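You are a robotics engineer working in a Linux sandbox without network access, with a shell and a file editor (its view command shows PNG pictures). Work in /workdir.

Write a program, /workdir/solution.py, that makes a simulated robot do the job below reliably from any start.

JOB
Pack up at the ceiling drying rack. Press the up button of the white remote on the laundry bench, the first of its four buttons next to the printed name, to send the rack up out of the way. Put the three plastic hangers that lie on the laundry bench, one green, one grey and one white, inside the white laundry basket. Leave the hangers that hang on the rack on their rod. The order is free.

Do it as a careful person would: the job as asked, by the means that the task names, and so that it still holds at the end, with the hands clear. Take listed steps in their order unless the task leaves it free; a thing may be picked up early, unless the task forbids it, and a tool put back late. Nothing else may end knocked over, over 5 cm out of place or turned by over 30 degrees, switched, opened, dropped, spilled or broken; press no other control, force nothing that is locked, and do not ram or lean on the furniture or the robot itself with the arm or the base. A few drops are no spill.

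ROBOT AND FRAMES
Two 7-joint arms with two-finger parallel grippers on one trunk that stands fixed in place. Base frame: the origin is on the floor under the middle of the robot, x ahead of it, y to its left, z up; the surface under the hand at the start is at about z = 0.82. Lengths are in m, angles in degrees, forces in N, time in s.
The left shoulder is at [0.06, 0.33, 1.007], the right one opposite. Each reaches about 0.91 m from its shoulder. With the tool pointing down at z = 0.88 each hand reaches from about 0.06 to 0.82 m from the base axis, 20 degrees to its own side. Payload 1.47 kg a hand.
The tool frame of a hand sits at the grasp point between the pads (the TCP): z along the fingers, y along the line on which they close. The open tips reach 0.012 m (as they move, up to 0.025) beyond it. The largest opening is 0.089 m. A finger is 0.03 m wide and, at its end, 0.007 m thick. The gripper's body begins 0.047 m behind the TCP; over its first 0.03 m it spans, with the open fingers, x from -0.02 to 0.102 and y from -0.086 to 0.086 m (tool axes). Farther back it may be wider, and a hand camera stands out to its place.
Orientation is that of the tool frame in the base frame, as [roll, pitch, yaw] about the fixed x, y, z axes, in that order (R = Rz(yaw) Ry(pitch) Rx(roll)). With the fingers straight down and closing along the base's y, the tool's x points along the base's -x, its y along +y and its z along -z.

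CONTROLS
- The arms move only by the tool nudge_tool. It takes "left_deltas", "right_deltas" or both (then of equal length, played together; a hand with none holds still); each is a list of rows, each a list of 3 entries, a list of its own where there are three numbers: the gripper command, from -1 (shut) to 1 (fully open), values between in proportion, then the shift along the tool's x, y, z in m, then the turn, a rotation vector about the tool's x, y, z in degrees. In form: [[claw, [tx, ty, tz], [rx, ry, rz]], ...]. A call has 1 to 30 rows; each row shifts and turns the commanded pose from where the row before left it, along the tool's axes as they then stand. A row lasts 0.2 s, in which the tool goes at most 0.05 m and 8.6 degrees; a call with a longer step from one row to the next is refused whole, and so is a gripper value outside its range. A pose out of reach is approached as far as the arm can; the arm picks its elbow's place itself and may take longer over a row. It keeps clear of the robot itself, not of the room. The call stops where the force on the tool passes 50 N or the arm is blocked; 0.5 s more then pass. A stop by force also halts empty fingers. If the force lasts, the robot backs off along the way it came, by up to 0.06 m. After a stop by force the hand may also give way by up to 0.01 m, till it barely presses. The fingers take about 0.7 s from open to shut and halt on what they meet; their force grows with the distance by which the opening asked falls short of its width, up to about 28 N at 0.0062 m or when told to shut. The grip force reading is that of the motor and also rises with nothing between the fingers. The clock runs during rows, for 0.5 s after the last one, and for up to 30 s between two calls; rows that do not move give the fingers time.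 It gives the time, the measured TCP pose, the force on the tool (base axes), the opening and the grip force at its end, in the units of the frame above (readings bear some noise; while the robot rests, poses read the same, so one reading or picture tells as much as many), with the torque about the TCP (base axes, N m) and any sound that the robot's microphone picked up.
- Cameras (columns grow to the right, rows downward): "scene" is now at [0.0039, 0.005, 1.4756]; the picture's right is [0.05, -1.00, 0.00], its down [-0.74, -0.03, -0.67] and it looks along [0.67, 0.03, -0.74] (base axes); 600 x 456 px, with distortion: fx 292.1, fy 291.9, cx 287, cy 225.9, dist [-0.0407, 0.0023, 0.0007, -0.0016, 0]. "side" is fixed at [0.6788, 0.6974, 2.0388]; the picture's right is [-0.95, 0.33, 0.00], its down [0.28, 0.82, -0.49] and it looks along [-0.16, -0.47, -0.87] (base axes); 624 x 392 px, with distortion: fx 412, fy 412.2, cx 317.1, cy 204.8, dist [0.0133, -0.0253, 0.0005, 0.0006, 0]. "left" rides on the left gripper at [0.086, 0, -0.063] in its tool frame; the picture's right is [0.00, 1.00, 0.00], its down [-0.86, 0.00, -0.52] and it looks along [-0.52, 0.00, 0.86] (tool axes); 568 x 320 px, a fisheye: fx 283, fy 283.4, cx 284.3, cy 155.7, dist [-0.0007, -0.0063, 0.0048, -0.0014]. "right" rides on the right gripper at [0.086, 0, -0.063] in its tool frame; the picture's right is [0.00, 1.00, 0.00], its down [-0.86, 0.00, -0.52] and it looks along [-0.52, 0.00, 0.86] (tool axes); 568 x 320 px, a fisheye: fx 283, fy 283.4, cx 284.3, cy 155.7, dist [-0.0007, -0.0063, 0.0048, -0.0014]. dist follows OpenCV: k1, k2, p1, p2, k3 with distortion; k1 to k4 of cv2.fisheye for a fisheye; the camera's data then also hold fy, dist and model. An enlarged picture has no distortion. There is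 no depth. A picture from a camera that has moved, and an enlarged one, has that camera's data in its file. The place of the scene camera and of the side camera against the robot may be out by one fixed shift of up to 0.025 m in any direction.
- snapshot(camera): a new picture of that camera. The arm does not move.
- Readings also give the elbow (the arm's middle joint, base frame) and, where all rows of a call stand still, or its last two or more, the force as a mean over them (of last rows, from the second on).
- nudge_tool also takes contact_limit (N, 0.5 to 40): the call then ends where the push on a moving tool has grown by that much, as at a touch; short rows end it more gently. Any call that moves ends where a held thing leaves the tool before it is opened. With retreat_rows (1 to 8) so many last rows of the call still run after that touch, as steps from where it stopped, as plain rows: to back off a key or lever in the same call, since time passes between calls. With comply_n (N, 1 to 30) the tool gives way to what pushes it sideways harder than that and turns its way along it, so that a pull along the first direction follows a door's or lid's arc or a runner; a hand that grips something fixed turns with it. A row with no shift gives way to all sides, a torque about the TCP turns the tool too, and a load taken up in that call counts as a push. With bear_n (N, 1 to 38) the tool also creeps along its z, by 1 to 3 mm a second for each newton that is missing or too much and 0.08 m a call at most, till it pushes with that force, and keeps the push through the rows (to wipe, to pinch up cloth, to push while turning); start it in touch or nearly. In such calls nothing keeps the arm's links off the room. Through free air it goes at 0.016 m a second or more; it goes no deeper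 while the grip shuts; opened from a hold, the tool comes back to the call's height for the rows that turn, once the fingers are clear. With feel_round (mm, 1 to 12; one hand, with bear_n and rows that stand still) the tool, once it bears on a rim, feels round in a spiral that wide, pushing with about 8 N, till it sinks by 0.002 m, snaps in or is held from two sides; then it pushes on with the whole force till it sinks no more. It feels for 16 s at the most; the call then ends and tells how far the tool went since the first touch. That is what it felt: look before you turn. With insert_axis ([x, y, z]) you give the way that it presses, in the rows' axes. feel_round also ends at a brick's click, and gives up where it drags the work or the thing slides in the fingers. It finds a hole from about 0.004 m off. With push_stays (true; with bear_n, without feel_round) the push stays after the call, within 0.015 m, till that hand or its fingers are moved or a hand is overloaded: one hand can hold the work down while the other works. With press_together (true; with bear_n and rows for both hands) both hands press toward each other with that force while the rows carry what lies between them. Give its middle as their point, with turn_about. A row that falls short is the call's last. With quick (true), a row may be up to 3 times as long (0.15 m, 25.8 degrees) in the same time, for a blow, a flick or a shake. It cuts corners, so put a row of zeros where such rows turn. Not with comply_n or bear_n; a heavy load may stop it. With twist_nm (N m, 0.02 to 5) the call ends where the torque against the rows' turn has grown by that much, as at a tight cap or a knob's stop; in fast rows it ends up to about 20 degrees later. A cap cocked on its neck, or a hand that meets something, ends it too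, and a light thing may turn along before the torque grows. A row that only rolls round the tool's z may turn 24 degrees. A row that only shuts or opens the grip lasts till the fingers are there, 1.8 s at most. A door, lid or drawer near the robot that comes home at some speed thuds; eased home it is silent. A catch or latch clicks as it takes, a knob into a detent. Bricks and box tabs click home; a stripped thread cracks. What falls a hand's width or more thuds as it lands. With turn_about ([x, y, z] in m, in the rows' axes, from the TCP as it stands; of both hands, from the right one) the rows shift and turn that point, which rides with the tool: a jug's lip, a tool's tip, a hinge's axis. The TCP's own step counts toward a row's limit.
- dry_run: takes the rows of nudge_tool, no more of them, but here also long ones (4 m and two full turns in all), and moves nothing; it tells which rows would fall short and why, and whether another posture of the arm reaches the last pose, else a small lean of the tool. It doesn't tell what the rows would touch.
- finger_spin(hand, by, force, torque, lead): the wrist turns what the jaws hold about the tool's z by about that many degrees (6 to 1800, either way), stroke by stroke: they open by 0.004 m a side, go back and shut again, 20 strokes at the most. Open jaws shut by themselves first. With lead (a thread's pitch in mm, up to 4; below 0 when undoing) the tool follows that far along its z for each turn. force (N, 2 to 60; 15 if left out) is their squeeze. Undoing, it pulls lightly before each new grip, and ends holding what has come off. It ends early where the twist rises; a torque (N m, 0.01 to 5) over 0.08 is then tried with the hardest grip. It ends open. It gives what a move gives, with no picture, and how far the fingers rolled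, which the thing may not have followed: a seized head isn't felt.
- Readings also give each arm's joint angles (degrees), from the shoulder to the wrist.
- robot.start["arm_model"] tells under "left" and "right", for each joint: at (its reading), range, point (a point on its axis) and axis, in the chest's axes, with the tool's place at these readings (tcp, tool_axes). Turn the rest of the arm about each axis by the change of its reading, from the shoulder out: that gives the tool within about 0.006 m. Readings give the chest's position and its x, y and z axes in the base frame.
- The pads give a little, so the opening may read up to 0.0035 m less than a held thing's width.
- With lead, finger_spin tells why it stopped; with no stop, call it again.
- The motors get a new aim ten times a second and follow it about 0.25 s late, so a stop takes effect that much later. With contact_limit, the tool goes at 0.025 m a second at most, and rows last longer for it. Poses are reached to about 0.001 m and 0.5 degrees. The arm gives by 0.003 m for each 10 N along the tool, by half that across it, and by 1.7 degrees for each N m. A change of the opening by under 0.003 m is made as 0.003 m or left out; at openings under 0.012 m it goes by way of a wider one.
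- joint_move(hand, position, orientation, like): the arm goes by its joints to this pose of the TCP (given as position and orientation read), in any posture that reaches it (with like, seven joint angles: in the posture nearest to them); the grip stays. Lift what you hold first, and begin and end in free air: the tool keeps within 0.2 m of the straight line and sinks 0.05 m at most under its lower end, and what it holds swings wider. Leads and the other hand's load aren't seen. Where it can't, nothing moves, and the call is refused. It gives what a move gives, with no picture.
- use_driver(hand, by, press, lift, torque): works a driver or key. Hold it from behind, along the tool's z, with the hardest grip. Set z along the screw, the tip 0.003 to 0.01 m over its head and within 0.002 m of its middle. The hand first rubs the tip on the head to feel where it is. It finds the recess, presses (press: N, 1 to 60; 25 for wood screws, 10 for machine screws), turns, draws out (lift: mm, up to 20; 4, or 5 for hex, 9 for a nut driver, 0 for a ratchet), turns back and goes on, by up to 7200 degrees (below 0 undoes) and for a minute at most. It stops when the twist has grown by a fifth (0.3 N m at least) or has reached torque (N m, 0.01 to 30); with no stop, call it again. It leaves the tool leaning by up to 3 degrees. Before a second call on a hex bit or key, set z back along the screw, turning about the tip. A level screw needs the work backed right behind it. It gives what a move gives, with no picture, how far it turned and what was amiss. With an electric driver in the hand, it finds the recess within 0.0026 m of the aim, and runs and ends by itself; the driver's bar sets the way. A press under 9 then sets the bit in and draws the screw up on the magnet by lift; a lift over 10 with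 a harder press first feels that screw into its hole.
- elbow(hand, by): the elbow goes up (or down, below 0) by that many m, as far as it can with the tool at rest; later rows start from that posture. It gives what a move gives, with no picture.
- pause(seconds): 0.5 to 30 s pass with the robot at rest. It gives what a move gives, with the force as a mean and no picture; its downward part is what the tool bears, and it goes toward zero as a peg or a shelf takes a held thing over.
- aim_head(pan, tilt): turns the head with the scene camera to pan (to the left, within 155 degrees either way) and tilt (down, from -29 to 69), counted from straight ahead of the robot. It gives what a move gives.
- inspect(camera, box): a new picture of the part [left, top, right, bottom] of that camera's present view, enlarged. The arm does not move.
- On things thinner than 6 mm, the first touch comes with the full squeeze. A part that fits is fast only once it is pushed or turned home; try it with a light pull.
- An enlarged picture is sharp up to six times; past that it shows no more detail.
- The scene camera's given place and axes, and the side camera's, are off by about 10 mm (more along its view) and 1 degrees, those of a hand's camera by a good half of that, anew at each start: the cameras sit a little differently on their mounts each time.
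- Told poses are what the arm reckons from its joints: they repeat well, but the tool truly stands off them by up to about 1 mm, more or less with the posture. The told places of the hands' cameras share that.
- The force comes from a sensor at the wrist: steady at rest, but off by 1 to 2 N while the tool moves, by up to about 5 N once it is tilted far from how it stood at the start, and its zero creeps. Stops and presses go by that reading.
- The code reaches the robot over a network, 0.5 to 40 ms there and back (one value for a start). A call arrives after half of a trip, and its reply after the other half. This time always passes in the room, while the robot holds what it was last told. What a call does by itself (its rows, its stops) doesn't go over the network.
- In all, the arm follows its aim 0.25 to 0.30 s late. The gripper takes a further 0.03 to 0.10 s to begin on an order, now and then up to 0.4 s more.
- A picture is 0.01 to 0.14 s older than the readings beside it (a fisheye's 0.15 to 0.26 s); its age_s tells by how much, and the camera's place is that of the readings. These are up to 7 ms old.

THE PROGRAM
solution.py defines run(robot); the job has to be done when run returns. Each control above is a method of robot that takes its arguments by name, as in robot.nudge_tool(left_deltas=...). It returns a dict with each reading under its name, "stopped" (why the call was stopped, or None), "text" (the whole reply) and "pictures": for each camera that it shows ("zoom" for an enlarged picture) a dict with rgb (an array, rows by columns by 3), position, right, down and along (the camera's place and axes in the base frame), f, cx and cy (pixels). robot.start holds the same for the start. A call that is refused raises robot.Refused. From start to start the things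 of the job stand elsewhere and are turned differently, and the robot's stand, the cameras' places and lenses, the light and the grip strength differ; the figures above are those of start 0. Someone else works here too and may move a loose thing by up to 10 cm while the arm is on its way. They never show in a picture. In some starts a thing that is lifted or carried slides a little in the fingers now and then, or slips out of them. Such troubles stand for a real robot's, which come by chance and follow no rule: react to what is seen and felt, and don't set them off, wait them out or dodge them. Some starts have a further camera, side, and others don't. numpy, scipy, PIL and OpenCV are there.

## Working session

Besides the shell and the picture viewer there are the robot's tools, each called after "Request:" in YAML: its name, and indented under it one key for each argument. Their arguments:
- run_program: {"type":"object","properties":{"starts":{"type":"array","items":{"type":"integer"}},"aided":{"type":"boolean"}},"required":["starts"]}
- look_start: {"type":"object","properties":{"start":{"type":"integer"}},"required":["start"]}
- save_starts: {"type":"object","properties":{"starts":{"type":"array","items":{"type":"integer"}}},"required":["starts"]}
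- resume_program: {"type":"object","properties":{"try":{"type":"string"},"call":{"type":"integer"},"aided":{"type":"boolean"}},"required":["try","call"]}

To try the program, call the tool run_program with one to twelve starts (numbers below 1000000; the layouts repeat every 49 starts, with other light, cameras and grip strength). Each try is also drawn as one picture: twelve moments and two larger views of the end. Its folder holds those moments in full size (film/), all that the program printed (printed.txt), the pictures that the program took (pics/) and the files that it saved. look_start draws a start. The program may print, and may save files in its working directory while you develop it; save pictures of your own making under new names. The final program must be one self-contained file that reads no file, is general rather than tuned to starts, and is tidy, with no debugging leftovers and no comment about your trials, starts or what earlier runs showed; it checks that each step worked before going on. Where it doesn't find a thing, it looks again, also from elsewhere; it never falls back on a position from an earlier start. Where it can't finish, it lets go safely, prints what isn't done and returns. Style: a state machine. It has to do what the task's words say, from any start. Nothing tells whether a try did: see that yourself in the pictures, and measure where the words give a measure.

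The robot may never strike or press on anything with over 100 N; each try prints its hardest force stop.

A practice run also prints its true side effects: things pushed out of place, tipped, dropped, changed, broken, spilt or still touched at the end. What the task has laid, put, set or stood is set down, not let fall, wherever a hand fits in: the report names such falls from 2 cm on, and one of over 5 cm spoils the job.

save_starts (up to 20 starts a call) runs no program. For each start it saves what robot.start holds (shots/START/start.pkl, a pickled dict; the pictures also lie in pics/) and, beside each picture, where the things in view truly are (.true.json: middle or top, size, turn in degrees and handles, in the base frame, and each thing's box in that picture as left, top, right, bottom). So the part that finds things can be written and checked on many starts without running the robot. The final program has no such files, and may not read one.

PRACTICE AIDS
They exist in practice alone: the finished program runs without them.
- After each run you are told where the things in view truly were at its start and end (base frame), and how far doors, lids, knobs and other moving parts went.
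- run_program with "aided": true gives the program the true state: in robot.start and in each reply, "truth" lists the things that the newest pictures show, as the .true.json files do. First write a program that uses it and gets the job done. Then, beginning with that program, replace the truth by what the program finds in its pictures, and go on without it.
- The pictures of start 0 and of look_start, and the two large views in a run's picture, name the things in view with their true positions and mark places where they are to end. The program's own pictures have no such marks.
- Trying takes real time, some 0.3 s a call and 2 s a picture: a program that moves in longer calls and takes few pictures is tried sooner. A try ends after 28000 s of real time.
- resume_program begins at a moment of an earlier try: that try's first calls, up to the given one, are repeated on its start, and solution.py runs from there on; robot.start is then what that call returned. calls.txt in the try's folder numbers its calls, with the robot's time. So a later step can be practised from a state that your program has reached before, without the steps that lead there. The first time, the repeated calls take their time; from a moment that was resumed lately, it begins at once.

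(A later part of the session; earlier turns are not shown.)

```bash
cd /workdir/dev; cat p1_head.py p2_vision.py
```

```text
"""Pack up at the ceiling drying rack.

A state machine presses the remote's up button, watches the rack rise, and then lays the three
hangers from the bench on the floor of the laundry basket. Things are found by fitting their
outlines to the edges in the cameras' pictures; the arms' paths are bent round the basket.

Lengths are in metres and angles in radians. A pose is [x, y, z, yaw, lean_x, lean_y]: a turn
about the vertical, followed by a small turn about a level axis given as a rotation vector.
"""
import copy
import itertools
import math
from collections import Counter, namedtuple
from enum import Enum, auto

import cv2
import numpy as np
from scipy.optimize import minimize
from scipy.spatial.transform import Rotation

HANDS = ("left", "right")
SIDE = {"left": 1.0, "right": -1.0}
DEG = math.pi / 180

BENCH_Z = 0.82
BENCH_AREA = (0.20, 1.00, -0.80, 0.80)

BASKET_AREA = (0.30, 0.90, -0.35, 0.35)
BASKET_HEIGHT = 0.27
BASKET_FLOOR = (0.236, 0.137, 0.08)  # half length, half width, corner radius
BASKET_MOUTH = (0.272, 0.177, 0.082)
BASKET_RIM = (0.291, 0.196, 0.10)
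RIM_Z = BENCH_Z + BASKET_HEIGHT
FLOOR_Z = BENCH_Z + 0.004

HANGER_COUNT = 3
HANGER_THICKNESS = 0.006
# A hanger's x runs along its bottom bar and its y toward the hook. Rows: x, y, width.
HANGER_ARCH = np.array([
    [0, 12.5, 24], [20, 9, 22.5], [40, -4, 17.5], [60, -16, 14.5], [80, -23, 13.7],
    [120, -35, 13.3], [140, -41.5, 13.3], [160, -49.5, 13.3], [179, -63, 14], [192, -79, 14],
    [198, -95, 12]]) / 1000
HANGER_BOTTOM_BAR = np.array([[-185, -104, 7.5], [185, -104, 7.5]]) / 1000
HANGER_INNER_BAR = np.array([[-52, -42.5, 4.7], [52, -42.5, 4.7]]) / 1000

REMOTE_HALF = (0.0675, 0.023)
REMOTE_TOP = 0.015
# A remote's x points to its printed name. The up button comes first.
REMOTE_BUTTONS = np.array([[0.0335 - 0.025 * i, 0.0087] for i in range(4)])

FULL_GAP = 0.0889
TIP_OPEN, TIP_NARROW = 0.012, 0.026  # how far the fingertips reach beyond the TCP
GRASP_HEIGHT = TIP_NARROW - HANGER_THICKNESS / 2  # of the TCP over a gripped hanger's middle
TOOL_FLIP = np.array([1.0, -1.0, -1.0])  # a hand's pose has z up, where the tool frame has it down


# ---------------------------------------------------------------- geometry

def wrap(angle, period=2 * math.pi):
    return (angle + period / 2) % period - period / 2


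def unit(vectors):
    return vectors / (np.linalg.norm(vectors, axis=-1, keepdims=True) + 1e-12)


def pose_of(x, y, z, yaw=0.0, lean=(0.0, 0.0)):
    return np.array([x, y, z, yaw, lean[0], lean[1]], float)


def axes_of(poses):
    """Rotation matrices of one pose or of a list of poses."""
    poses = np.asarray(poses, float)
    zero = np.zeros_like(poses[..., 3])
    lean = Rotation.from_rotvec(np.stack([poses[..., 4], poses[..., 5], zero], -1))
    yaw = Rotation.from_rotvec(np.stack([zero, zero, poses[..., 3]], -1))
    return (lean * yaw).as_matrix()


def pose_from_axes(position, axes, near_yaw=0.0):
    hinge = np.cross([0.0, 0.0, 1.0], axes[:, 2])
    lean = unit(hinge) * math.atan2(np.linalg.norm(hinge), axes[2, 2])
    level = Rotation.from_rotvec(-lean).as_matrix() @ axes
    yaw = near_yaw + wrap(math.atan2(level[1, 0], level[0, 0]) - near_yaw)
    return pose_of(*position, yaw, lean)


def to_room(poses, points):
    """Points given in the frame of a pose (or of each of several poses), in the base frame."""
    poses = np.asarray(poses, float)
    return points @ np.swapaxes(axes_of(poses), -1, -2) + poses[..., None, :3]


def to_local(pose, points):
    return (points - pose[:3]) @ axes_of(pose)


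def compose(outer, inner):
    """The pose "inner", given in the frame of "outer", in the base frame."""
    return pose_from_axes(to_room(outer, inner[None, :3])[0], axes_of(outer) @ axes_of(inner), outer[3] + inner[3])


def invert(pose):
    return pose_from_axes(to_local(pose, np.zeros(3)), axes_of(pose).T, -pose[3])


def raised(pose, z):
    return pose_of(pose[0], pose[1], z, pose[3], pose[4:])


def offset(points, one, other):
    """How far the points of a thing lie apart in two poses, at the most."""
    return np.linalg.norm(to_room(one, points) - to_room(other, points), axis=1).max()


def rounded_box_distance(x, y, half_x, half_y, radius):
    dx, dy = np.abs(x) - half_x + radius, np.abs(y) - half_y + radius
    outside = np.hypot(np.maximum(dx, 0), np.maximum(dy, 0))
    return outside + np.minimum(np.maximum(dx, dy), 0) - radius


def basket_wall_distance(basket, points):
    """Level distance from the basket's wall, below 0 inside, and height over the basket's foot."""
    local = to_local(basket, points)
    height = local[..., 2] + BASKET_HEIGHT
    share = np.clip(height / BASKET_HEIGHT, 0, 1)
    size = [low + share * (high - low) for low, high in zip(BASKET_FLOOR, BASKET_MOUTH)]
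    return rounded_box_distance(local[..., 0], local[..., 1], *size), height


def basket_distance(basket, points):
    """Distance from the basket's wall and lip. A basket's pose is that of its rim's middle."""
    level, height = basket_wall_distance(basket, points)
    wall = np.hypot(level, np.maximum(height - BASKET_HEIGHT + 0.01, 0))
    lip = np.hypot(level - 0.01, height - BASKET_HEIGHT + 0.01) - 0.012
    return np.minimum(wall, lip)


def resample(line, spacing):
    """Evenly spaced rows along a polyline."""
    run = np.r_[0, np.cumsum(np.linalg.norm(np.diff(line, axis=0), axis=1))]
    at = np.linspace(0, run[-1], max(2, math.ceil(run[-1] / spacing) + 1))
    return np.stack([np.interp(at, run, column) for column in line.T], 1)


def rounded_box(half_x, half_y, radius):
    """A closed counter-clockwise polyline."""
    corners = []
    for quarter, (sx, sy) in enumerate([(1, 1), (-1, 1), (-1, -1), (1, -1)]):
        angles = (quarter + np.linspace(0, 1, 8)) * math.pi / 2
        corners.append(np.c_[sx * (half_x - radius) + radius * np.cos(angles),
                             sy * (half_y - radius) + radius * np.sin(angles)])
    return np.vstack(corners + [corners[0][:1]])


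def hanger_bars():
    arch = np.vstack([HANGER_ARCH[:0:-1] * [-1, 1, 1], HANGER_ARCH])
    return [arch, HANGER_BOTTOM_BAR, HANGER_INNER_BAR]


# ---------------------------------------------------------------- outlines

class Outline:
    """Edge points of a thing in its own frame. Each edge has its brighter side on its left."""

    def __init__(self, lines, spacing):
        points, tangents = [], []
        for line in lines:
            line = resample(np.pad(line, ((0, 0), (0, 3 - line.shape[1]))), spacing)
            points.append((line[1:] + line[:-1]) / 2)
            tangents.append(unit(np.diff(line, axis=0)))
        self.points, self.tangents = np.vstack(points), np.vstack(tangents)


def hanger_outline(least_width, spacing):
    lines = []
    for bar in hanger_bars():
        bar = resample(bar, 0.004)
        left = unit(np.gradient(bar[:, :2], axis=0)) @ [[0, 1], [-1, 0]]
        half = np.maximum(bar[:, 2:], least_width) / 2
        lines += [bar[:, :2] - half * left, (bar[:, :2] + half * left)[::-1]]
    return Outline(lines, spacing)


def remote_outline(eye):
    """As seen from a point in the remote's frame: the near sides show down to the bench."""
    body = resample(rounded_box(*REMOTE_HALF, 0.006), 0.004)
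    outward = np.gradient(body, axis=0) @ [[0, -1], [1, 0]]
    near = ((eye[:2] - body) * outward).sum(1) > 0
    rings = [(button + rounded_box(0.0075, 0.0075, 0.0075))[::-1] for button in REMOTE_BUTTONS]
    return Outline([np.c_[body, np.where(near, 0.002 - REMOTE_TOP, -0.002)]] + rings, 0.004)


def finger_outline():
    """The open fingers as their hand's camera sees them."""
    inner, outer, tip = FULL_GAP / 2 + 0.0005, FULL_GAP / 2 + 0.0075, -TIP_OPEN
    edges = np.array([[(0.015, outer, tip + 0.016), (0.015, outer, tip + 0.002)],
                      [(0.015, outer - 0.001, tip), (0.015, inner + 0.002, tip)],
                      [(0.011, inner, tip), (-0.012, inner, tip)],
                      [(-0.015, inner, tip + 0.004), (-0.015, inner, tip + 0.024)]])
    return Outline([*edges, *(edges[:, ::-1] * [1, -1, 1])], 0.001)


HANGER_OUTLINE = hanger_outline(0.0, 0.006)
HANGER_ROUGH_OUTLINE = hanger_outline(0.011, 0.008)
RIM_OUTLINE = Outline([rounded_box(*BASKET_RIM), rounded_box(*BASKET_MOUTH)[::-1]], 0.012)
REMOTE_OUTLINE = remote_outline(np.zeros(3))
FINGER_OUTLINE = finger_outline()


# ---------------------------------------------------------------- pictures

def edge_field(image, blur, faint):
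    """The gradient, scaled so that any clear edge gives about 1 at its middle."""
    image = cv2.GaussianBlur(image, (0, 0), blur)
    field = np.dstack([cv2.Sobel(image, cv2.CV_32F, *order, scale=1 / 8) for order in ((1, 0), (0, 1))])
    size = 2 * round(2 * blur) + 1
    strongest = cv2.dilate(np.linalg.norm(field, axis=2), np.ones((size, size), np.uint8))
    return field / (strongest + faint / blur)[..., None]


def read_at(image, u, v):
    return cv2.remap(image, np.float32(np.atleast_2d(u)), np.float32(np.atleast_2d(v)), cv2.INTER_LINEAR)


class View:
    """One picture with its camera. "pale" is high on all that lacks the wood's colour."""

    def __init__(self, picture):
        self.picture = picture
        self.position = np.array(picture["position"], float)
        self.axes = np.array([picture[name] for name in ("right", "down", "along")], float).T
        red, _, blue = np.log(picture["rgb"].astype(np.float32) + 12).transpose(2, 0, 1)
        self.channels = {"pale": blue - red, "bright": blue, "white": 2 * blue - red}
        self.fields = {}
        self.fisheye = picture.get("model") == "fisheye"
        self.clear = np.pad(np.ones(np.array(red.shape) - 4, np.float32), 2)
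        if self.fisheye:
            v, u = np.indices(red.shape)
            self.clear[np.hypot(u - picture["cx"], v - picture["cy"]) > 61 * DEG * picture["f"]] = 0

    def project(self, points):
        """Pixel columns and rows of the points; far off the picture for those behind it."""
        picture = self.picture
        x, y, z = np.moveaxis((points - self.position) @ self.axes, -1, 0)
        off_axis = np.hypot(x, y) + 1e-9
        angle = np.arctan2(off_axis, z)
        k = picture.get("dist")
        if self.fisheye:
            t = angle ** 2
            scale = angle * (1 + t * (k[0] + t * (k[1] + t * (k[2] + t * k[3])))) / off_axis
            a, b = x * scale, y * scale
        else:
            a, b = x / np.maximum(z, 1e-3), y / np.maximum(z, 1e-3)
            if k is not None:
                t = np.minimum(a * a + b * b, 4.0)
                scale = 1 + t * (k[0] + t * (k[1] + t * k[4]))
                a, b = (a * scale + 2 * k[2] * a * b + k[3] * (t + 2 * a * a),
                        b * scale + 2 * k[3] * a * b + k[2] * (t + 2 * b * b))
        u = picture["cx"] + picture["f"] * a
        v = picture["cy"] + picture.get("fy", picture["f"]) * b
        return np.where(angle < (100 if self.fisheye else 62) * DEG, u, -1000.0), v

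    def without(self, shapes, border):
        """This view less the convex shapes that sets of points span, with a border in pixels."""
        view = copy.copy(self)
        view.clear = self.clear.copy()
        for u, v in zip(*self.project(np.array(shapes))):
            if (u > -1000).any():
                hull = cv2.convexHull(np.int32(np.c_[u, v][u > -1000]))
                cv2.fillConvexPoly(view.clear, hull, 0)
                cv2.polylines(view.clear, [hull], True, 0, 2 * border + 1)
        return view

    def edges_along(self, outline, poses, channel, blur):
        """For each pose and outline point: how well an edge agrees there, and whether it shows."""
        if (channel, blur) not in self.fields:
            self.fields[channel, blur] = edge_field(self.channels[channel], blur, 0.008)
        count = len(outline.points)
        both = np.vstack([outline.points, outline.points + 0.001 * outline.tangents])
        u, v = self.project(to_room(np.atleast_2d(poses), both))
        left = unit(np.stack([v[:, count:] - v[:, :count], u[:, :count] - u[:, count:]], -1))
        u, v = u[:, :count], v[:, :count]
        shows = read_at(self.clear, u, v)
        return (read_at(self.fields[channel, blur], u, v) * left).sum(-1) * shows, shows

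    def from_above(self, image, z, area, step):
        """The image as it would look from straight above if all lay at height z."""
        x, y = np.meshgrid(np.arange(area[0], area[1], step), np.arange(area[2], area[3], step))
        u, v = self.project(np.dstack([x, y, np.full_like(x, z)]))
        return read_at(image, u, v), read_at(self.clear, u, v)


def agreement(views, outline, poses, channel, blur, least_share):
    """The mean edge agreement over what shows of the outline; less where little of it shows."""
    seen = [view.edges_along(outline, poses, channel, blur) for view in views]
    shows = sum(shows.sum(1) for _, shows in seen)
    return sum(agrees.sum(1) for agrees, _ in seen) / np.maximum(shows, least_share * len(outline.points))


def climb(score, start, spread, rounds=10, tries=120):
    """Cross-entropy search for the best pose near a start. A spread of 0 holds an entry fixed."""
    noise = np.random.default_rng(0)
    best, middle, shape = np.array(start, float), np.array(start, float), np.diag(np.square(spread))
    for _ in range(rounds):
        poses = noise.multivariate_normal(middle, shape, tries)
        poses[0] = best
        ranked = poses[np.argsort(-score(poses))[:tries // 8]]
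        best, middle = ranked[0], ranked.mean(0)
        shape = 0.3 * shape + 0.7 * np.cov(ranked.T)
    return best


def fit(views, outline, channel, start, spread, least_share, sharpest=1.0):
    """The pose near the start at which the outline fits best, and its agreement."""
    pose = start
    for blur, share in ((2 * sharpest, 1.0), (sharpest, 0.3)):
        pose = climb(lambda poses: agreement(views, outline, poses, channel, blur, least_share),
                     pose, share * np.array(spread), rounds=7)
    return pose, agreement(views, outline, pose, channel, sharpest, least_share)[0]


def best_of(fits):
    return max(fits, key=lambda pair: pair[1])


def blur_at(view, pose):
    """A blur in pixels that covers the outlines' own errors at this distance."""
    pixels = 0.0009 * view.picture["f"] / np.linalg.norm(pose[:3] - view.position)
    return max(1.0, round(2 * pixels) / 2)


def scan(view, outline, channel, z, area, yaws, step, least_share, count):
    """The most promising level poses of an outline at height z with their middle in the area."""
    half = math.ceil(np.linalg.norm(outline.points, axis=1).max() / step) + 1
    wide = np.array(area) + half * step * np.array([-1, 1, -1, 1])
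    image, shows = view.from_above(view.channels[channel], z, wide, step / 2)
    image, shows = cv2.pyrDown(image), np.float32(cv2.erode(shows, np.ones((7, 7)))[::2, ::2] > 0.5)
    field = edge_field(image, 1.0, 0.008) * shows[..., None]
    layers = (field[..., 0].copy(), field[..., 1].copy(), shows)
    scores = []
    for yaw in yaws:
        turn = axes_of(pose_of(0, 0, 0, yaw)).T
        cells = np.rint(outline.points @ turn / step).astype(int) + half
        tangents = outline.tangents @ turn
        sums = []
        for layer, weights in zip(layers, (-tangents[:, 1], tangents[:, 0], 1.0)):
            kernel = np.zeros((2 * half + 1, 2 * half + 1), np.float32)
            np.add.at(kernel, (cells[:, 1], cells[:, 0]), weights)
            sums.append(cv2.matchTemplate(layer, kernel, cv2.TM_CCORR))
        scores.append((sums[0] + sums[1]) / np.maximum(sums[2], least_share * len(cells)))
    scores, poses, near = np.array(scores), [], round(0.02 / step)
    for _ in range(count):
        turn, row, column = np.unravel_index(scores.argmax(), scores.shape)
        poses.append(pose_of(area[0] + column * step, area[2] + row * step, z, yaws[turn]))
        alike = np.abs(wrap(yaws - yaws[turn])) < 15 * DEG
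        scores[alike, max(row - near, 0):row + near + 1, max(column - near, 0):column + near + 1] = -1
    return poses


def around(pose, reach):
    return pose[0] - reach, pose[0] + reach, pose[1] - reach, pose[1] + reach


def hand_camera_shift(view, hand_pose):
    """How far a hand's camera sits from its told place, in the hand's axes, by its open fingers."""
    shifts = np.array(list(itertools.product(np.arange(-7, 8) * 0.003, repeat=3)))
    poses = hand_pose + np.pad(shifts, ((0, 0), (0, 3)))
    starts = poses[np.argsort(-agreement([view], FINGER_OUTLINE, poses, "bright", 4.0, 1.0))[:4]]
    pose, score = best_of(fit([view], FINGER_OUTLINE, "bright", start, [0.0015] * 3 + [0] * 3, 1.0) for start in starts)
    return -to_local(hand_pose, pose[:3]), score


def without_fingers(view, hand_pose, gap):
    tip = np.interp(gap, [0.036, 0.058, FULL_GAP], [TIP_NARROW, 0.0227, TIP_OPEN])
    sections = ([(0, 0), (0.008, 0), (0, 0.04), (0.010, 0.04)], [(0, 0.02), (0.018, 0.02), (0, 0.07), (0.035, 0.07)])
    shapes = [[(x, sign * (gap / 2 + y), z - tip) for x in (-0.016, 0.016) for y, z in section]
              for sign in (-1, 1) for section in sections]
    return view.without(to_room(hand_pose, np.array(shapes)), 3)


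def basket_ring(basket, size, z):
    return to_room(raised(basket, z), np.pad(resample(rounded_box(*size), 0.03), ((0, 0), (0, 1))))


def without_basket(view, basket):
    rings = (BASKET_RIM, RIM_Z), (BASKET_RIM, RIM_Z - 0.02), (BASKET_FLOOR, BENCH_Z)
    return view.without([np.vstack([basket_ring(basket, *ring) for ring in rings])], 3)


def only_basket_floor(view, basket):
    floor = copy.copy(view)
    floor.clear = view.clear - view.without([basket_ring(basket, BASKET_FLOOR, FLOOR_Z + 0.01)], 6).clear
    return floor


def without_hanger(view, hanger):
    dashes = HANGER_OUTLINE.points[:, None] + HANGER_OUTLINE.tangents[:, None] * [[-0.003], [0.003]]
    return view.without(to_room(hanger, dashes), round(2 * blur_at(view, hanger)))


# ---------------------------------------------------------------- finding things

ALL_YAWS = np.arange(0, 360, 3) * DEG
# The least agreement that counts as a find. A hanger stands out less against the basket.
FINGERS_SEEN, RIM_SEEN, REMOTE_SEEN, HELD_SEEN = 0.55, 0.25, 0.56, 0.28
HANGER_SEEN = {BENCH_Z: 0.52, RIM_Z: 0.35, FLOOR_Z: 0.22}


def yaws_about(yaw, degrees):
    return yaw + np.arange(-degrees, degrees + 1, 3) * DEG


def fit_rim(views, start, height_spread=0.0):
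    return fit(views, RIM_OUTLINE, "bright", start, [0.008, 0.008, height_spread, 0.03, 0, 0], 0.5 * len(views))


def find_rim(views, area, yaws, heights=(RIM_Z,)):
    starts = [start for view, z in itertools.product(views, heights)
              for start in scan(view, RIM_OUTLINE, "bright", z, area, yaws, 0.006, 0.4, 3)]
    return best_of(fit_rim(views, start, np.ptp(heights) / 10) for start in starts)


def find_remote(view, area):
    starts = scan(view, REMOTE_OUTLINE, "white", BENCH_Z + REMOTE_TOP, area, ALL_YAWS[::2], 0.003, 0.8, 6)
    return best_of(fit([view], remote_outline(to_local(start, view.position)), "white", start,
                       [0.003, 0.003, 0, 0.06, 0, 0], 0.8, blur_at(view, start)) for start in starts)


def fit_hanger(view, start, spread):
    return fit([view], HANGER_OUTLINE, "pale", start, spread, 0.35, blur_at(view, start))


def hanger_agreement(view, poses, blur):
    return agreement([view], HANGER_OUTLINE, poses, "pale", blur, 0.35)


def find_hangers(view, area, support_z, yaws=ALL_YAWS):
    """The hangers that lie at that height, level or propped up a little, the clearest first."""
    fits, found, least = [], [], HANGER_SEEN[support_z]
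    for start in scan(view, HANGER_ROUGH_OUTLINE, "pale", support_z + HANGER_THICKNESS / 2, area, yaws, 0.005, 0.4, 6):
        pose, score = fit_hanger(view, start, [0.004, 0.004, 0, 0.025, 0, 0])
        if score > 0.7 * least:
            propped, better = fit_hanger(view, raised(pose, pose[2] + 0.006), [0.005, 0.005, 0.005, 0.025, 0.04, 0.04])
            fits.append((propped, better) if better > score + 0.06 else (pose, score))
    for pose, _ in sorted(fits, key=lambda pair: -pair[1]):
        T.scores.append(round(float(hanger_agreement(view, pose, blur_at(view, pose))[0]), 2))  #DBG
        if hanger_agreement(view, pose, blur_at(view, pose))[0] > least:
            found.append(pose)
            view = without_hanger(view, pose)
    return found


def find_held(view, hand_pose, held):
    """A gripped hanger's pose in the hand's frame. It may have swung about the pinch."""
    from_pinch = compose(pose_of(0, 0, GRASP_HEIGHT), held)
    swung = np.array([compose(hand_pose, compose(pose_of(0, 0, -GRASP_HEIGHT, 0, (0, angle)), from_pinch))
                      for angle in np.arange(-30, 31, 1.5) * DEG])
    start = swung[hanger_agreement(view, swung, 3.0).argmax()]
    pose, score = fit_hanger(view, start, [0.003, 0.003, 0.002, 0.02, 0.02, 0.02])
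    return compose(invert(hand_pose), pose), score


def lowest_rod_elevation(view):
    """The angle above the horizon of the lowest long level bar ahead, which is the rack's rod."""
    azimuths, elevations = np.arange(-30, 30, 0.2) * DEG, np.arange(-10, 36, 0.2) * DEG
    across, up = np.meshgrid(np.tan(azimuths), np.tan(elevations))
    u, v = view.project(view.position + np.dstack([np.ones_like(up), across, up]))
    image = cv2.GaussianBlur(read_at(view.channels["bright"], u, v), (0, 0), sigmaX=3, sigmaY=1)
    shows = cv2.erode(read_at(view.clear, u, v), np.ones((15, 15)))
    darker = np.minimum(np.roll(image, 5, 0), np.roll(image, -5, 0)) - image
    lines = cv2.HoughLines(np.uint8((darker > 0.06) & (shows > 0.5)), 1, 0.5 * DEG, int(0.6 * len(azimuths)),
                           min_theta=84 * DEG, max_theta=96 * DEG)
    if lines is None:
        return math.nan
    rho, theta = lines[:, 0].T
    rows = (rho - len(azimuths) / 2 * np.cos(theta)) / np.sin(theta)
    return elevations[0] + rows.min() * 0.2 * DEG
```

```bash
cd /workdir/dev; cat p3_plan.py p4_body.py
```

```text
# ---------------------------------------------------------------- arm model and paths

SHOULDER = {hand: np.array([0.06, 0.33 * SIDE[hand], 1.007]) for hand in HANDS}
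UPPER_ARM, FOREARM, FOREARM_BEND = 0.2977, 0.3512, 12.75 * DEG
WRIST_BACK, WRIST_ASIDE = 0.247, 0.076
MOST_STRETCH = 0.628  # from the shoulder to the wrist
MOST_TWIST = 155 * DEG  # of the hand against the arm's heading
MARGIN = 0.035
POSE_SCALE = np.array([1, 1, 1, 0.3, 0.3, 0.3])


def hanger_spheres():
    bars = [resample(bar, 0.025) for bar in hanger_bars()]
    hook = np.array([[0, 50, 4], [-20, 80, 6], [20, 80, 6], [-14, 101, 6], [14, 101, 6], [0, 106, 4]]) / 1000
    flat = np.vstack(bars + [hook])
    return np.c_[flat[:, :2], np.zeros(len(flat))], flat[:, 2] / 2


HANGER_POINTS, HANGER_RADII = hanger_spheres()


def hand_spheres(gap):
    pairs = np.array([[0, gap / 2 + 0.004, -0.010, 0.016], [0, gap / 2 + 0.010, 0.020, 0.020],
                      [0, gap / 4 + 0.035, 0.060, 0.030], [0, 0.020, 0.105, 0.045]])
    singles = np.array([[0, 0, 0.155, 0.046], [0, 0, 0.205, 0.046], [0, 0, 0.255, 0.046],
                        [0.086, 0, 0.065, 0.028], [0.055, 0, 0.110, 0.025], [-0.045, 0, 0.125, 0.025]])
    spheres = np.vstack([pairs, pairs * [1, -1, 1, 1], singles])
    return spheres[:, :3], spheres[:, 3]


def arm_spheres(hand, poses):
    """Spheres round the links with the elbow up, and how far the arm is stretched."""
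    shoulder, up = SHOULDER[hand], axes_of(poses)[:, :, 2]
    flange = poses[:, :3] + WRIST_BACK * up
    forearm = unit(flange - shoulder)
    for _ in range(3):
        wrist = flange - WRIST_ASIDE * unit(forearm - (forearm * up).sum(1, keepdims=True) * up)
        stretch = np.linalg.norm(wrist - shoulder, axis=1, keepdims=True)
        along = (wrist - shoulder) / stretch
        aside = unit(np.cross([0.0, 0.0, 1.0], along))
        ahead = np.minimum((UPPER_ARM ** 2 - FOREARM ** 2 + stretch ** 2) / (2 * stretch), UPPER_ARM)
        elbow = shoulder + ahead * along + np.sqrt(np.maximum(UPPER_ARM ** 2 - ahead ** 2, 0)) * np.cross(along, aside)
        direct = unit(wrist - elbow)
        forearm = math.cos(FOREARM_BEND) * direct - math.sin(FOREARM_BEND) * np.cross(direct, aside)
    spheres = [(wrist - back * forearm + sign * wide * aside, radius) for sign in (-1, 1)
               for back, wide, radius in ((0, 0.04, 0.048), (0.06, 0.04, 0.048), (0.12, 0.02, 0.048))]
    spheres += [(wrist - back * forearm, 0.052) for back in (0.18, 0.24, 0.30)]
    spheres += [(elbow + sign * 0.04 * aside, 0.06) for sign in (-1, 1)] + [((elbow + shoulder) / 2, 0.06)]
    return np.stack([centre for centre, _ in spheres], 1), np.array([r for _, r in spheres]), stretch[:, 0]


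def arm_heading(hand, poses):
    return np.arctan2(poses[..., 1] - SHOULDER[hand][1], poses[..., 0] - SHOULDER[hand][0])


def within_twist(hand, pose):
    """The same pose with the yaw that the wrist can reach."""
    heading = arm_heading(hand, pose)
    return pose_of(*pose[:3], heading + wrap(pose[3] - heading), pose[4:])


def within_reach(hand, pose):
    """An upright pose, leaned back about the fingertips as far as the arm's reach calls for."""
    heading, tips = arm_heading(hand, pose), raised(pose, pose[2] - TIP_NARROW)
    poses = np.array([compose(pose_of(*tips[:4], (lean * math.sin(heading), -lean * math.cos(heading))),
                              pose_of(0, 0, TIP_NARROW)) for lean in np.arange(26) * DEG])
    return poses[np.argmin(np.maximum(arm_spheres(hand, poses)[2], MOST_STRETCH + 0.005))]


def hinge(values):
    return np.square(np.maximum(values, 0))


class Planner:
    """Judges a hand's poses and bends its paths. "held" is a hanger's pose in the hand's frame."""

    def __init__(self, hand, basket, gap, held=None):
        self.hand, self.basket = hand, basket
        self.points, self.radii = hand_spheres(gap)
        if held is not None:
            self.points = np.vstack([self.points, to_room(held, HANGER_POINTS)])
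            self.radii = np.r_[self.radii, HANGER_RADII]

    def measure(self, poses):
        """Each sphere's room to the basket, the carried spheres, and the excess stretch and twist."""
        links, link_radii, stretch = arm_spheres(self.hand, poses)
        carried = to_room(poses, self.points)
        room = basket_distance(self.basket, np.concatenate([links, carried], 1)) - np.r_[link_radii, self.radii]
        twist = np.abs(poses[:, 3] - arm_heading(self.hand, poses))
        return room, carried, stretch - MOST_STRETCH, twist - MOST_TWIST

    def strain(self, poses, lowest=0.0):
        room, carried, stretch, twist = self.measure(poses)
        near_trunk = hinge(0.18 - carried[..., 0]).sum(1)
        low = hinge(BENCH_Z + lowest - (carried[..., 2] - self.radii)).sum(1) if lowest else 0
        return (hinge(MARGIN - room).sum(1) + near_trunk + low + 4 * hinge(stretch) + 0.2 * hinge(twist)
                + 0.001 * np.square(poses[:, 4:]).sum(1))

    def worst(self, path):
        """The least room along a path; below 0 where it touches the basket or is out of reach."""
        room, _, stretch, twist = self.measure(np.atleast_2d(path))
        return min(room.min(), 0.015 - stretch.max(), (15 * DEG - twist.max()) / 5)

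    def path(self, vias):
        """Poses from the first via to the last, moved a little and evenly to lessen their strain."""
        poses = resample(np.array(vias) * POSE_SCALE, 0.04) / POSE_SCALE
        free = np.ones_like(poses)
        free[[0, -1]] = 0
        probes = np.vstack([np.zeros(6), 2e-4 * np.eye(6)])

        def cost(flat):
            shifts = flat.reshape(-1, 6) * free
            tried = poses + (shifts + probes[:, None]) / POSE_SCALE
            strain = self.strain(tried.reshape(-1, 6), lowest=0.025).reshape(7, -1)
            steps = np.diff(shifts, axis=0)
            slope = (strain[1:] - strain[0]).T / 2e-4 + 0.02 * shifts
            slope[1:] += 0.4 * steps
            slope[:-1] -= 0.4 * steps
            total = strain[0].sum() + 0.01 * np.square(shifts).sum() + 0.2 * np.square(steps).sum()
            return total, (slope * free).ravel()

        shifts = np.zeros(poses.size)
        for _ in range(8):
            shifts = minimize(cost, shifts, jac=True, method="L-BFGS-B", bounds=np.c_[shifts - 0.015, shifts + 0.015],
                              options={"maxiter": 15, "ftol": 1e-9}).x
        return poses + shifts.reshape(-1, 6) * free / POSE_SCALE


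# ---------------------------------------------------------------- ways to move a hanger

GRASP_GAP = 0.036
HOVER_HEIGHT = 0.09
CARRY_Z = RIM_Z + 0.10
NO_BASKET = pose_of(10, 0, RIM_Z)  # in nothing's way

# Where a hanger can be pinched: a pose on the bar, the bar's width, and a cost for a weaker hold.
Site = namedtuple("Site", "pose width cost")
SITES = [Site(pose_of(0.094, -0.027, 0, -16.5 * DEG), 0.014, 0.0),
         Site(pose_of(-0.094, -0.027, 0, 16.5 * DEG), 0.014, 0.0),
         Site(pose_of(0, -0.104, 0), 0.0075, 0.003),
         Site(pose_of(0, -0.0425, 0), 0.0047, 0.004)]
Grasp = namedtuple("Grasp", "hand site turn bed")


def support_under(hanger):
    return RIM_Z if hanger[2] > RIM_Z - 0.05 else BENCH_Z


def bed_pose(basket, turn):
    """A hanger on the basket's floor, with its hook toward one long side or, turned, the other."""
    return compose(raised(basket, FLOOR_Z), compose(pose_of(0, 0, 0, turn), pose_of(0, 0.012, HANGER_THICKNESS / 2)))


def pinch_pose(grasp, hanger, support_z):
    """The hand upright, with its fingertips on the support to both sides of the bar."""
    x, y, _, heading = compose(hanger, grasp.site.pose)[:4]
    return within_twist(grasp.hand, pose_of(x, y, support_z + TIP_NARROW, heading + grasp.turn))


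def best_grasp(basket, hanger, obstacles, misses):
    """Shuns strain, pinches near the obstacles' points, and pinches where one has missed before."""
    def cost(grasp):
        bed = bed_pose(basket, grasp.bed)
        take, put = pinch_pose(grasp, hanger, support_under(hanger)), pinch_pose(grasp, bed, FLOOR_Z)
        poses = np.array([take, raised(take, take[2] + HOVER_HEIGHT), put, raised(put, put[2] + 0.1)])
        crowded = (np.abs(to_local(take, obstacles)) < [0.025, 0.035, 0.06]).all(1).any()
        missed = sum(np.linalg.norm(miss[:3] - take[:3]) < 0.03 for miss in misses)
        hook_first = to_local(bed, hanger[:3])[1] < 0
        return (Planner(grasp.hand, basket, GRASP_GAP).strain(poses).sum() + grasp.site.cost + 0.01 * crowded
                + 0.002 * missed + 0.0004 * hook_first + 0.0002 * (take[3] - put[3]) ** 2)

    return min(itertools.starmap(Grasp, itertools.product(HANDS, SITES, (0, math.pi), (0, math.pi))), key=cost)


def way_out(basket, hanger):
    """The level shift after which a hanger beside the basket can rise past the rim."""
    if support_under(hanger) == RIM_Z:
        return np.zeros(3)
    headings = np.arange(0, 360, 10) * DEG
    shifts = np.arange(0, 0.25, 0.01)[:, None, None] * np.c_[np.cos(headings), np.sin(headings), 0 * headings]
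    shifts = shifts.reshape(-1, 3)
    local = to_local(basket, to_room(hanger, HANGER_POINTS) + shifts[:, None])
    room = rounded_box_distance(local[..., 0], local[..., 1], *BASKET_RIM).min(1)
    return shifts[np.argmax(np.minimum(room, MARGIN + 0.005) - 0.3 * np.linalg.norm(shifts, axis=1))]


def laying_pose(hand, basket, held, bed):
    """The hand's pose that lays the hanger on its bed, as level as the arm's room allows."""
    level = within_twist(hand, compose(bed, invert(held)))
    poses = np.linspace(level, pose_of(*level[:4]), 11)
    tilt = np.square(poses[:, 4:] - level[4:]).sum(1)
    return poses[np.argmin(Planner(hand, basket, GRASP_GAP).strain(poses) + 0.01 * tilt)]


def carry_path(hand, basket, start, held, bed):
    """Up, across and down into the basket; the last step lays the hanger on its bed."""
    end = laying_pose(hand, basket, held, bed)
    droop = bed[2] - to_room(compose(end, held), HANGER_POINTS)[:, 2].min()
    top, over = raised(start, max(start[2], CARRY_Z)), raised(end, CARRY_Z)
    turned = np.r_[0.6 * top[:3] + 0.4 * over[:3], over[3:]]
    vias = [start, top, turned, over, raised(end, end[2] + droop + 0.04)]
    return np.vstack([Planner(hand, basket, GRASP_GAP, held).path(vias), end])


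def high_part(path):
    return np.flatnonzero(path[:, 2] > min(path[:, 2].max(), CARRY_Z) - 0.04)


def on_button(remote, yaw):
    """An upright hand with its shut fingertips on the up button, a little toward the name."""
    return pose_of(*to_room(remote, np.array([[*(REMOTE_BUTTONS[0] + [0.002, 0]), 0.002 + TIP_NARROW]]))[0], yaw)


def best_press(basket, remote):
    """The hand and its pose. The fingertips' long side lies across the row of buttons."""
    def cost(option):
        hand, pose = option
        strain = Planner(hand, basket, 0.0).strain(np.array([pose, raised(pose, pose[2] + 0.07)])).sum()
        return strain + 0.0002 * (pose[3] - SIDE[hand] * 60 * DEG) ** 2

    return min([(hand, within_twist(hand, on_button(remote, remote[3] + turn)))
                for hand, turn in itertools.product(HANDS, (90 * DEG, -90 * DEG))], key=cost)


# ---------------------------------------------------------------- the robot

class Body:
    """The robot, its newest readings and the corrections to its cameras' places."""

    def __init__(self, robot):
        self.robot, self.readings = robot, robot.start
        self.asked_gaps = {hand: FULL_GAP for hand in HANDS}
        self.camera_shifts = {camera: np.zeros(3) for camera in (*HANDS, "scene")}
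        self.finger_scores = {hand: 0.0 for hand in HANDS}

    def call(self, control, **arguments):
        reply = getattr(self.robot, control)(**arguments)
        if "left_position" in reply:
            self.readings = reply
        return reply

    def gap(self, hand):
        return self.readings[hand + "_finger_gap"]

    def pose(self, hand):
        position = np.array(self.readings[hand + "_position"], float)
        axes = Rotation.from_euler("xyz", self.readings[hand + "_orientation"], degrees=True).as_matrix()
        twist = SIDE[hand] * self.readings[hand + "_joint angles"][6] * DEG
        return pose_from_axes(position, axes * TOOL_FLIP, arm_heading(hand, position) + twist)

    def row(self, hand, start, end):
        axes = axes_of(start) * TOOL_FLIP
        turn = Rotation.from_matrix(axes.T @ (axes_of(end) * TOOL_FLIP)).as_rotvec(degrees=True)
        claw = 2 * self.asked_gaps[hand] / FULL_GAP - 1
        return [claw, ((end[:3] - start[:3]) @ axes).tolist(), turn.tolist()]

    def move(self, hand, path, gap=None, step=0.049, **options):
        """Leads a hand through the poses. Tells whether it got to the last one."""
        if gap is not None:
            self.asked_gaps[hand] = min(gap, FULL_GAP)
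        poses = [self.pose(hand)]
        for pose in np.atleast_2d(path):
            change = pose - poses[-1]
            count = max(np.linalg.norm(change[:3]) / step, np.linalg.norm(change[3:]) / (8.4 * DEG), 1)
            poses += list(np.linspace(poses[-1], pose, math.ceil(count) + 1)[1:])
        poses.append(poses[-1])
        rows = [self.row(hand, start, end) for start, end in zip(poses, poses[1:])]
        for first in range(0, len(rows), 30):
            reply = self.call("nudge_tool", **{hand + "_deltas": rows[first:first + 30]}, **options)
            aim = poses[min(first + 30, len(rows))]
            if reply["stopped"] or np.linalg.norm(self.pose(hand)[:3] - aim[:3]) > 0.008:
                "as was asked" in str(reply["stopped"]) or print("   move ended", hand, str(reply["stopped"])[:62], self.pose(hand), aim, reply["text"][-300:] if not reply["stopped"] else "")  #DBG
                return False
        return True

    def move_to_height(self, hand, z, **options):
        return self.move(hand, raised(self.pose(hand), z), **options)

    def set_gap(self, hand, gap):
        self.asked_gaps[hand] = min(gap, FULL_GAP)
        still = self.row(hand, self.pose(hand), self.pose(hand))
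        self.call("nudge_tool", **{hand + "_deltas": [[still[0], [0, 0, 0], [0, 0, 0]]] * 3})

    def raw_view(self, camera):
        return View(self.call("snapshot", camera=camera)["pictures"][camera])

    def corrected(self, camera, view):
        view, shift = copy.copy(view), self.camera_shifts[camera]
        if camera not in HANDS:
            view.position = view.position + shift
            return view
        view.position = view.position + axes_of(self.pose(camera)) @ shift
        return without_fingers(view, self.pose(camera), self.gap(camera))

    def view(self, camera):
        return self.corrected(camera, self.raw_view(camera))

    def calibrated_view(self, hand):
        """A view of a wide open hand's camera, whose place the fingers in it correct."""
        view = self.raw_view(hand)
        shift, score = hand_camera_shift(view, self.pose(hand))
        print("   calib", hand, shift * 1000, "%.2f" % score)  #DBG
        if score > max(self.finger_scores[hand], FINGERS_SEEN):
            self.camera_shifts[hand], self.finger_scores[hand] = shift, score
        return self.corrected(hand, view)
```

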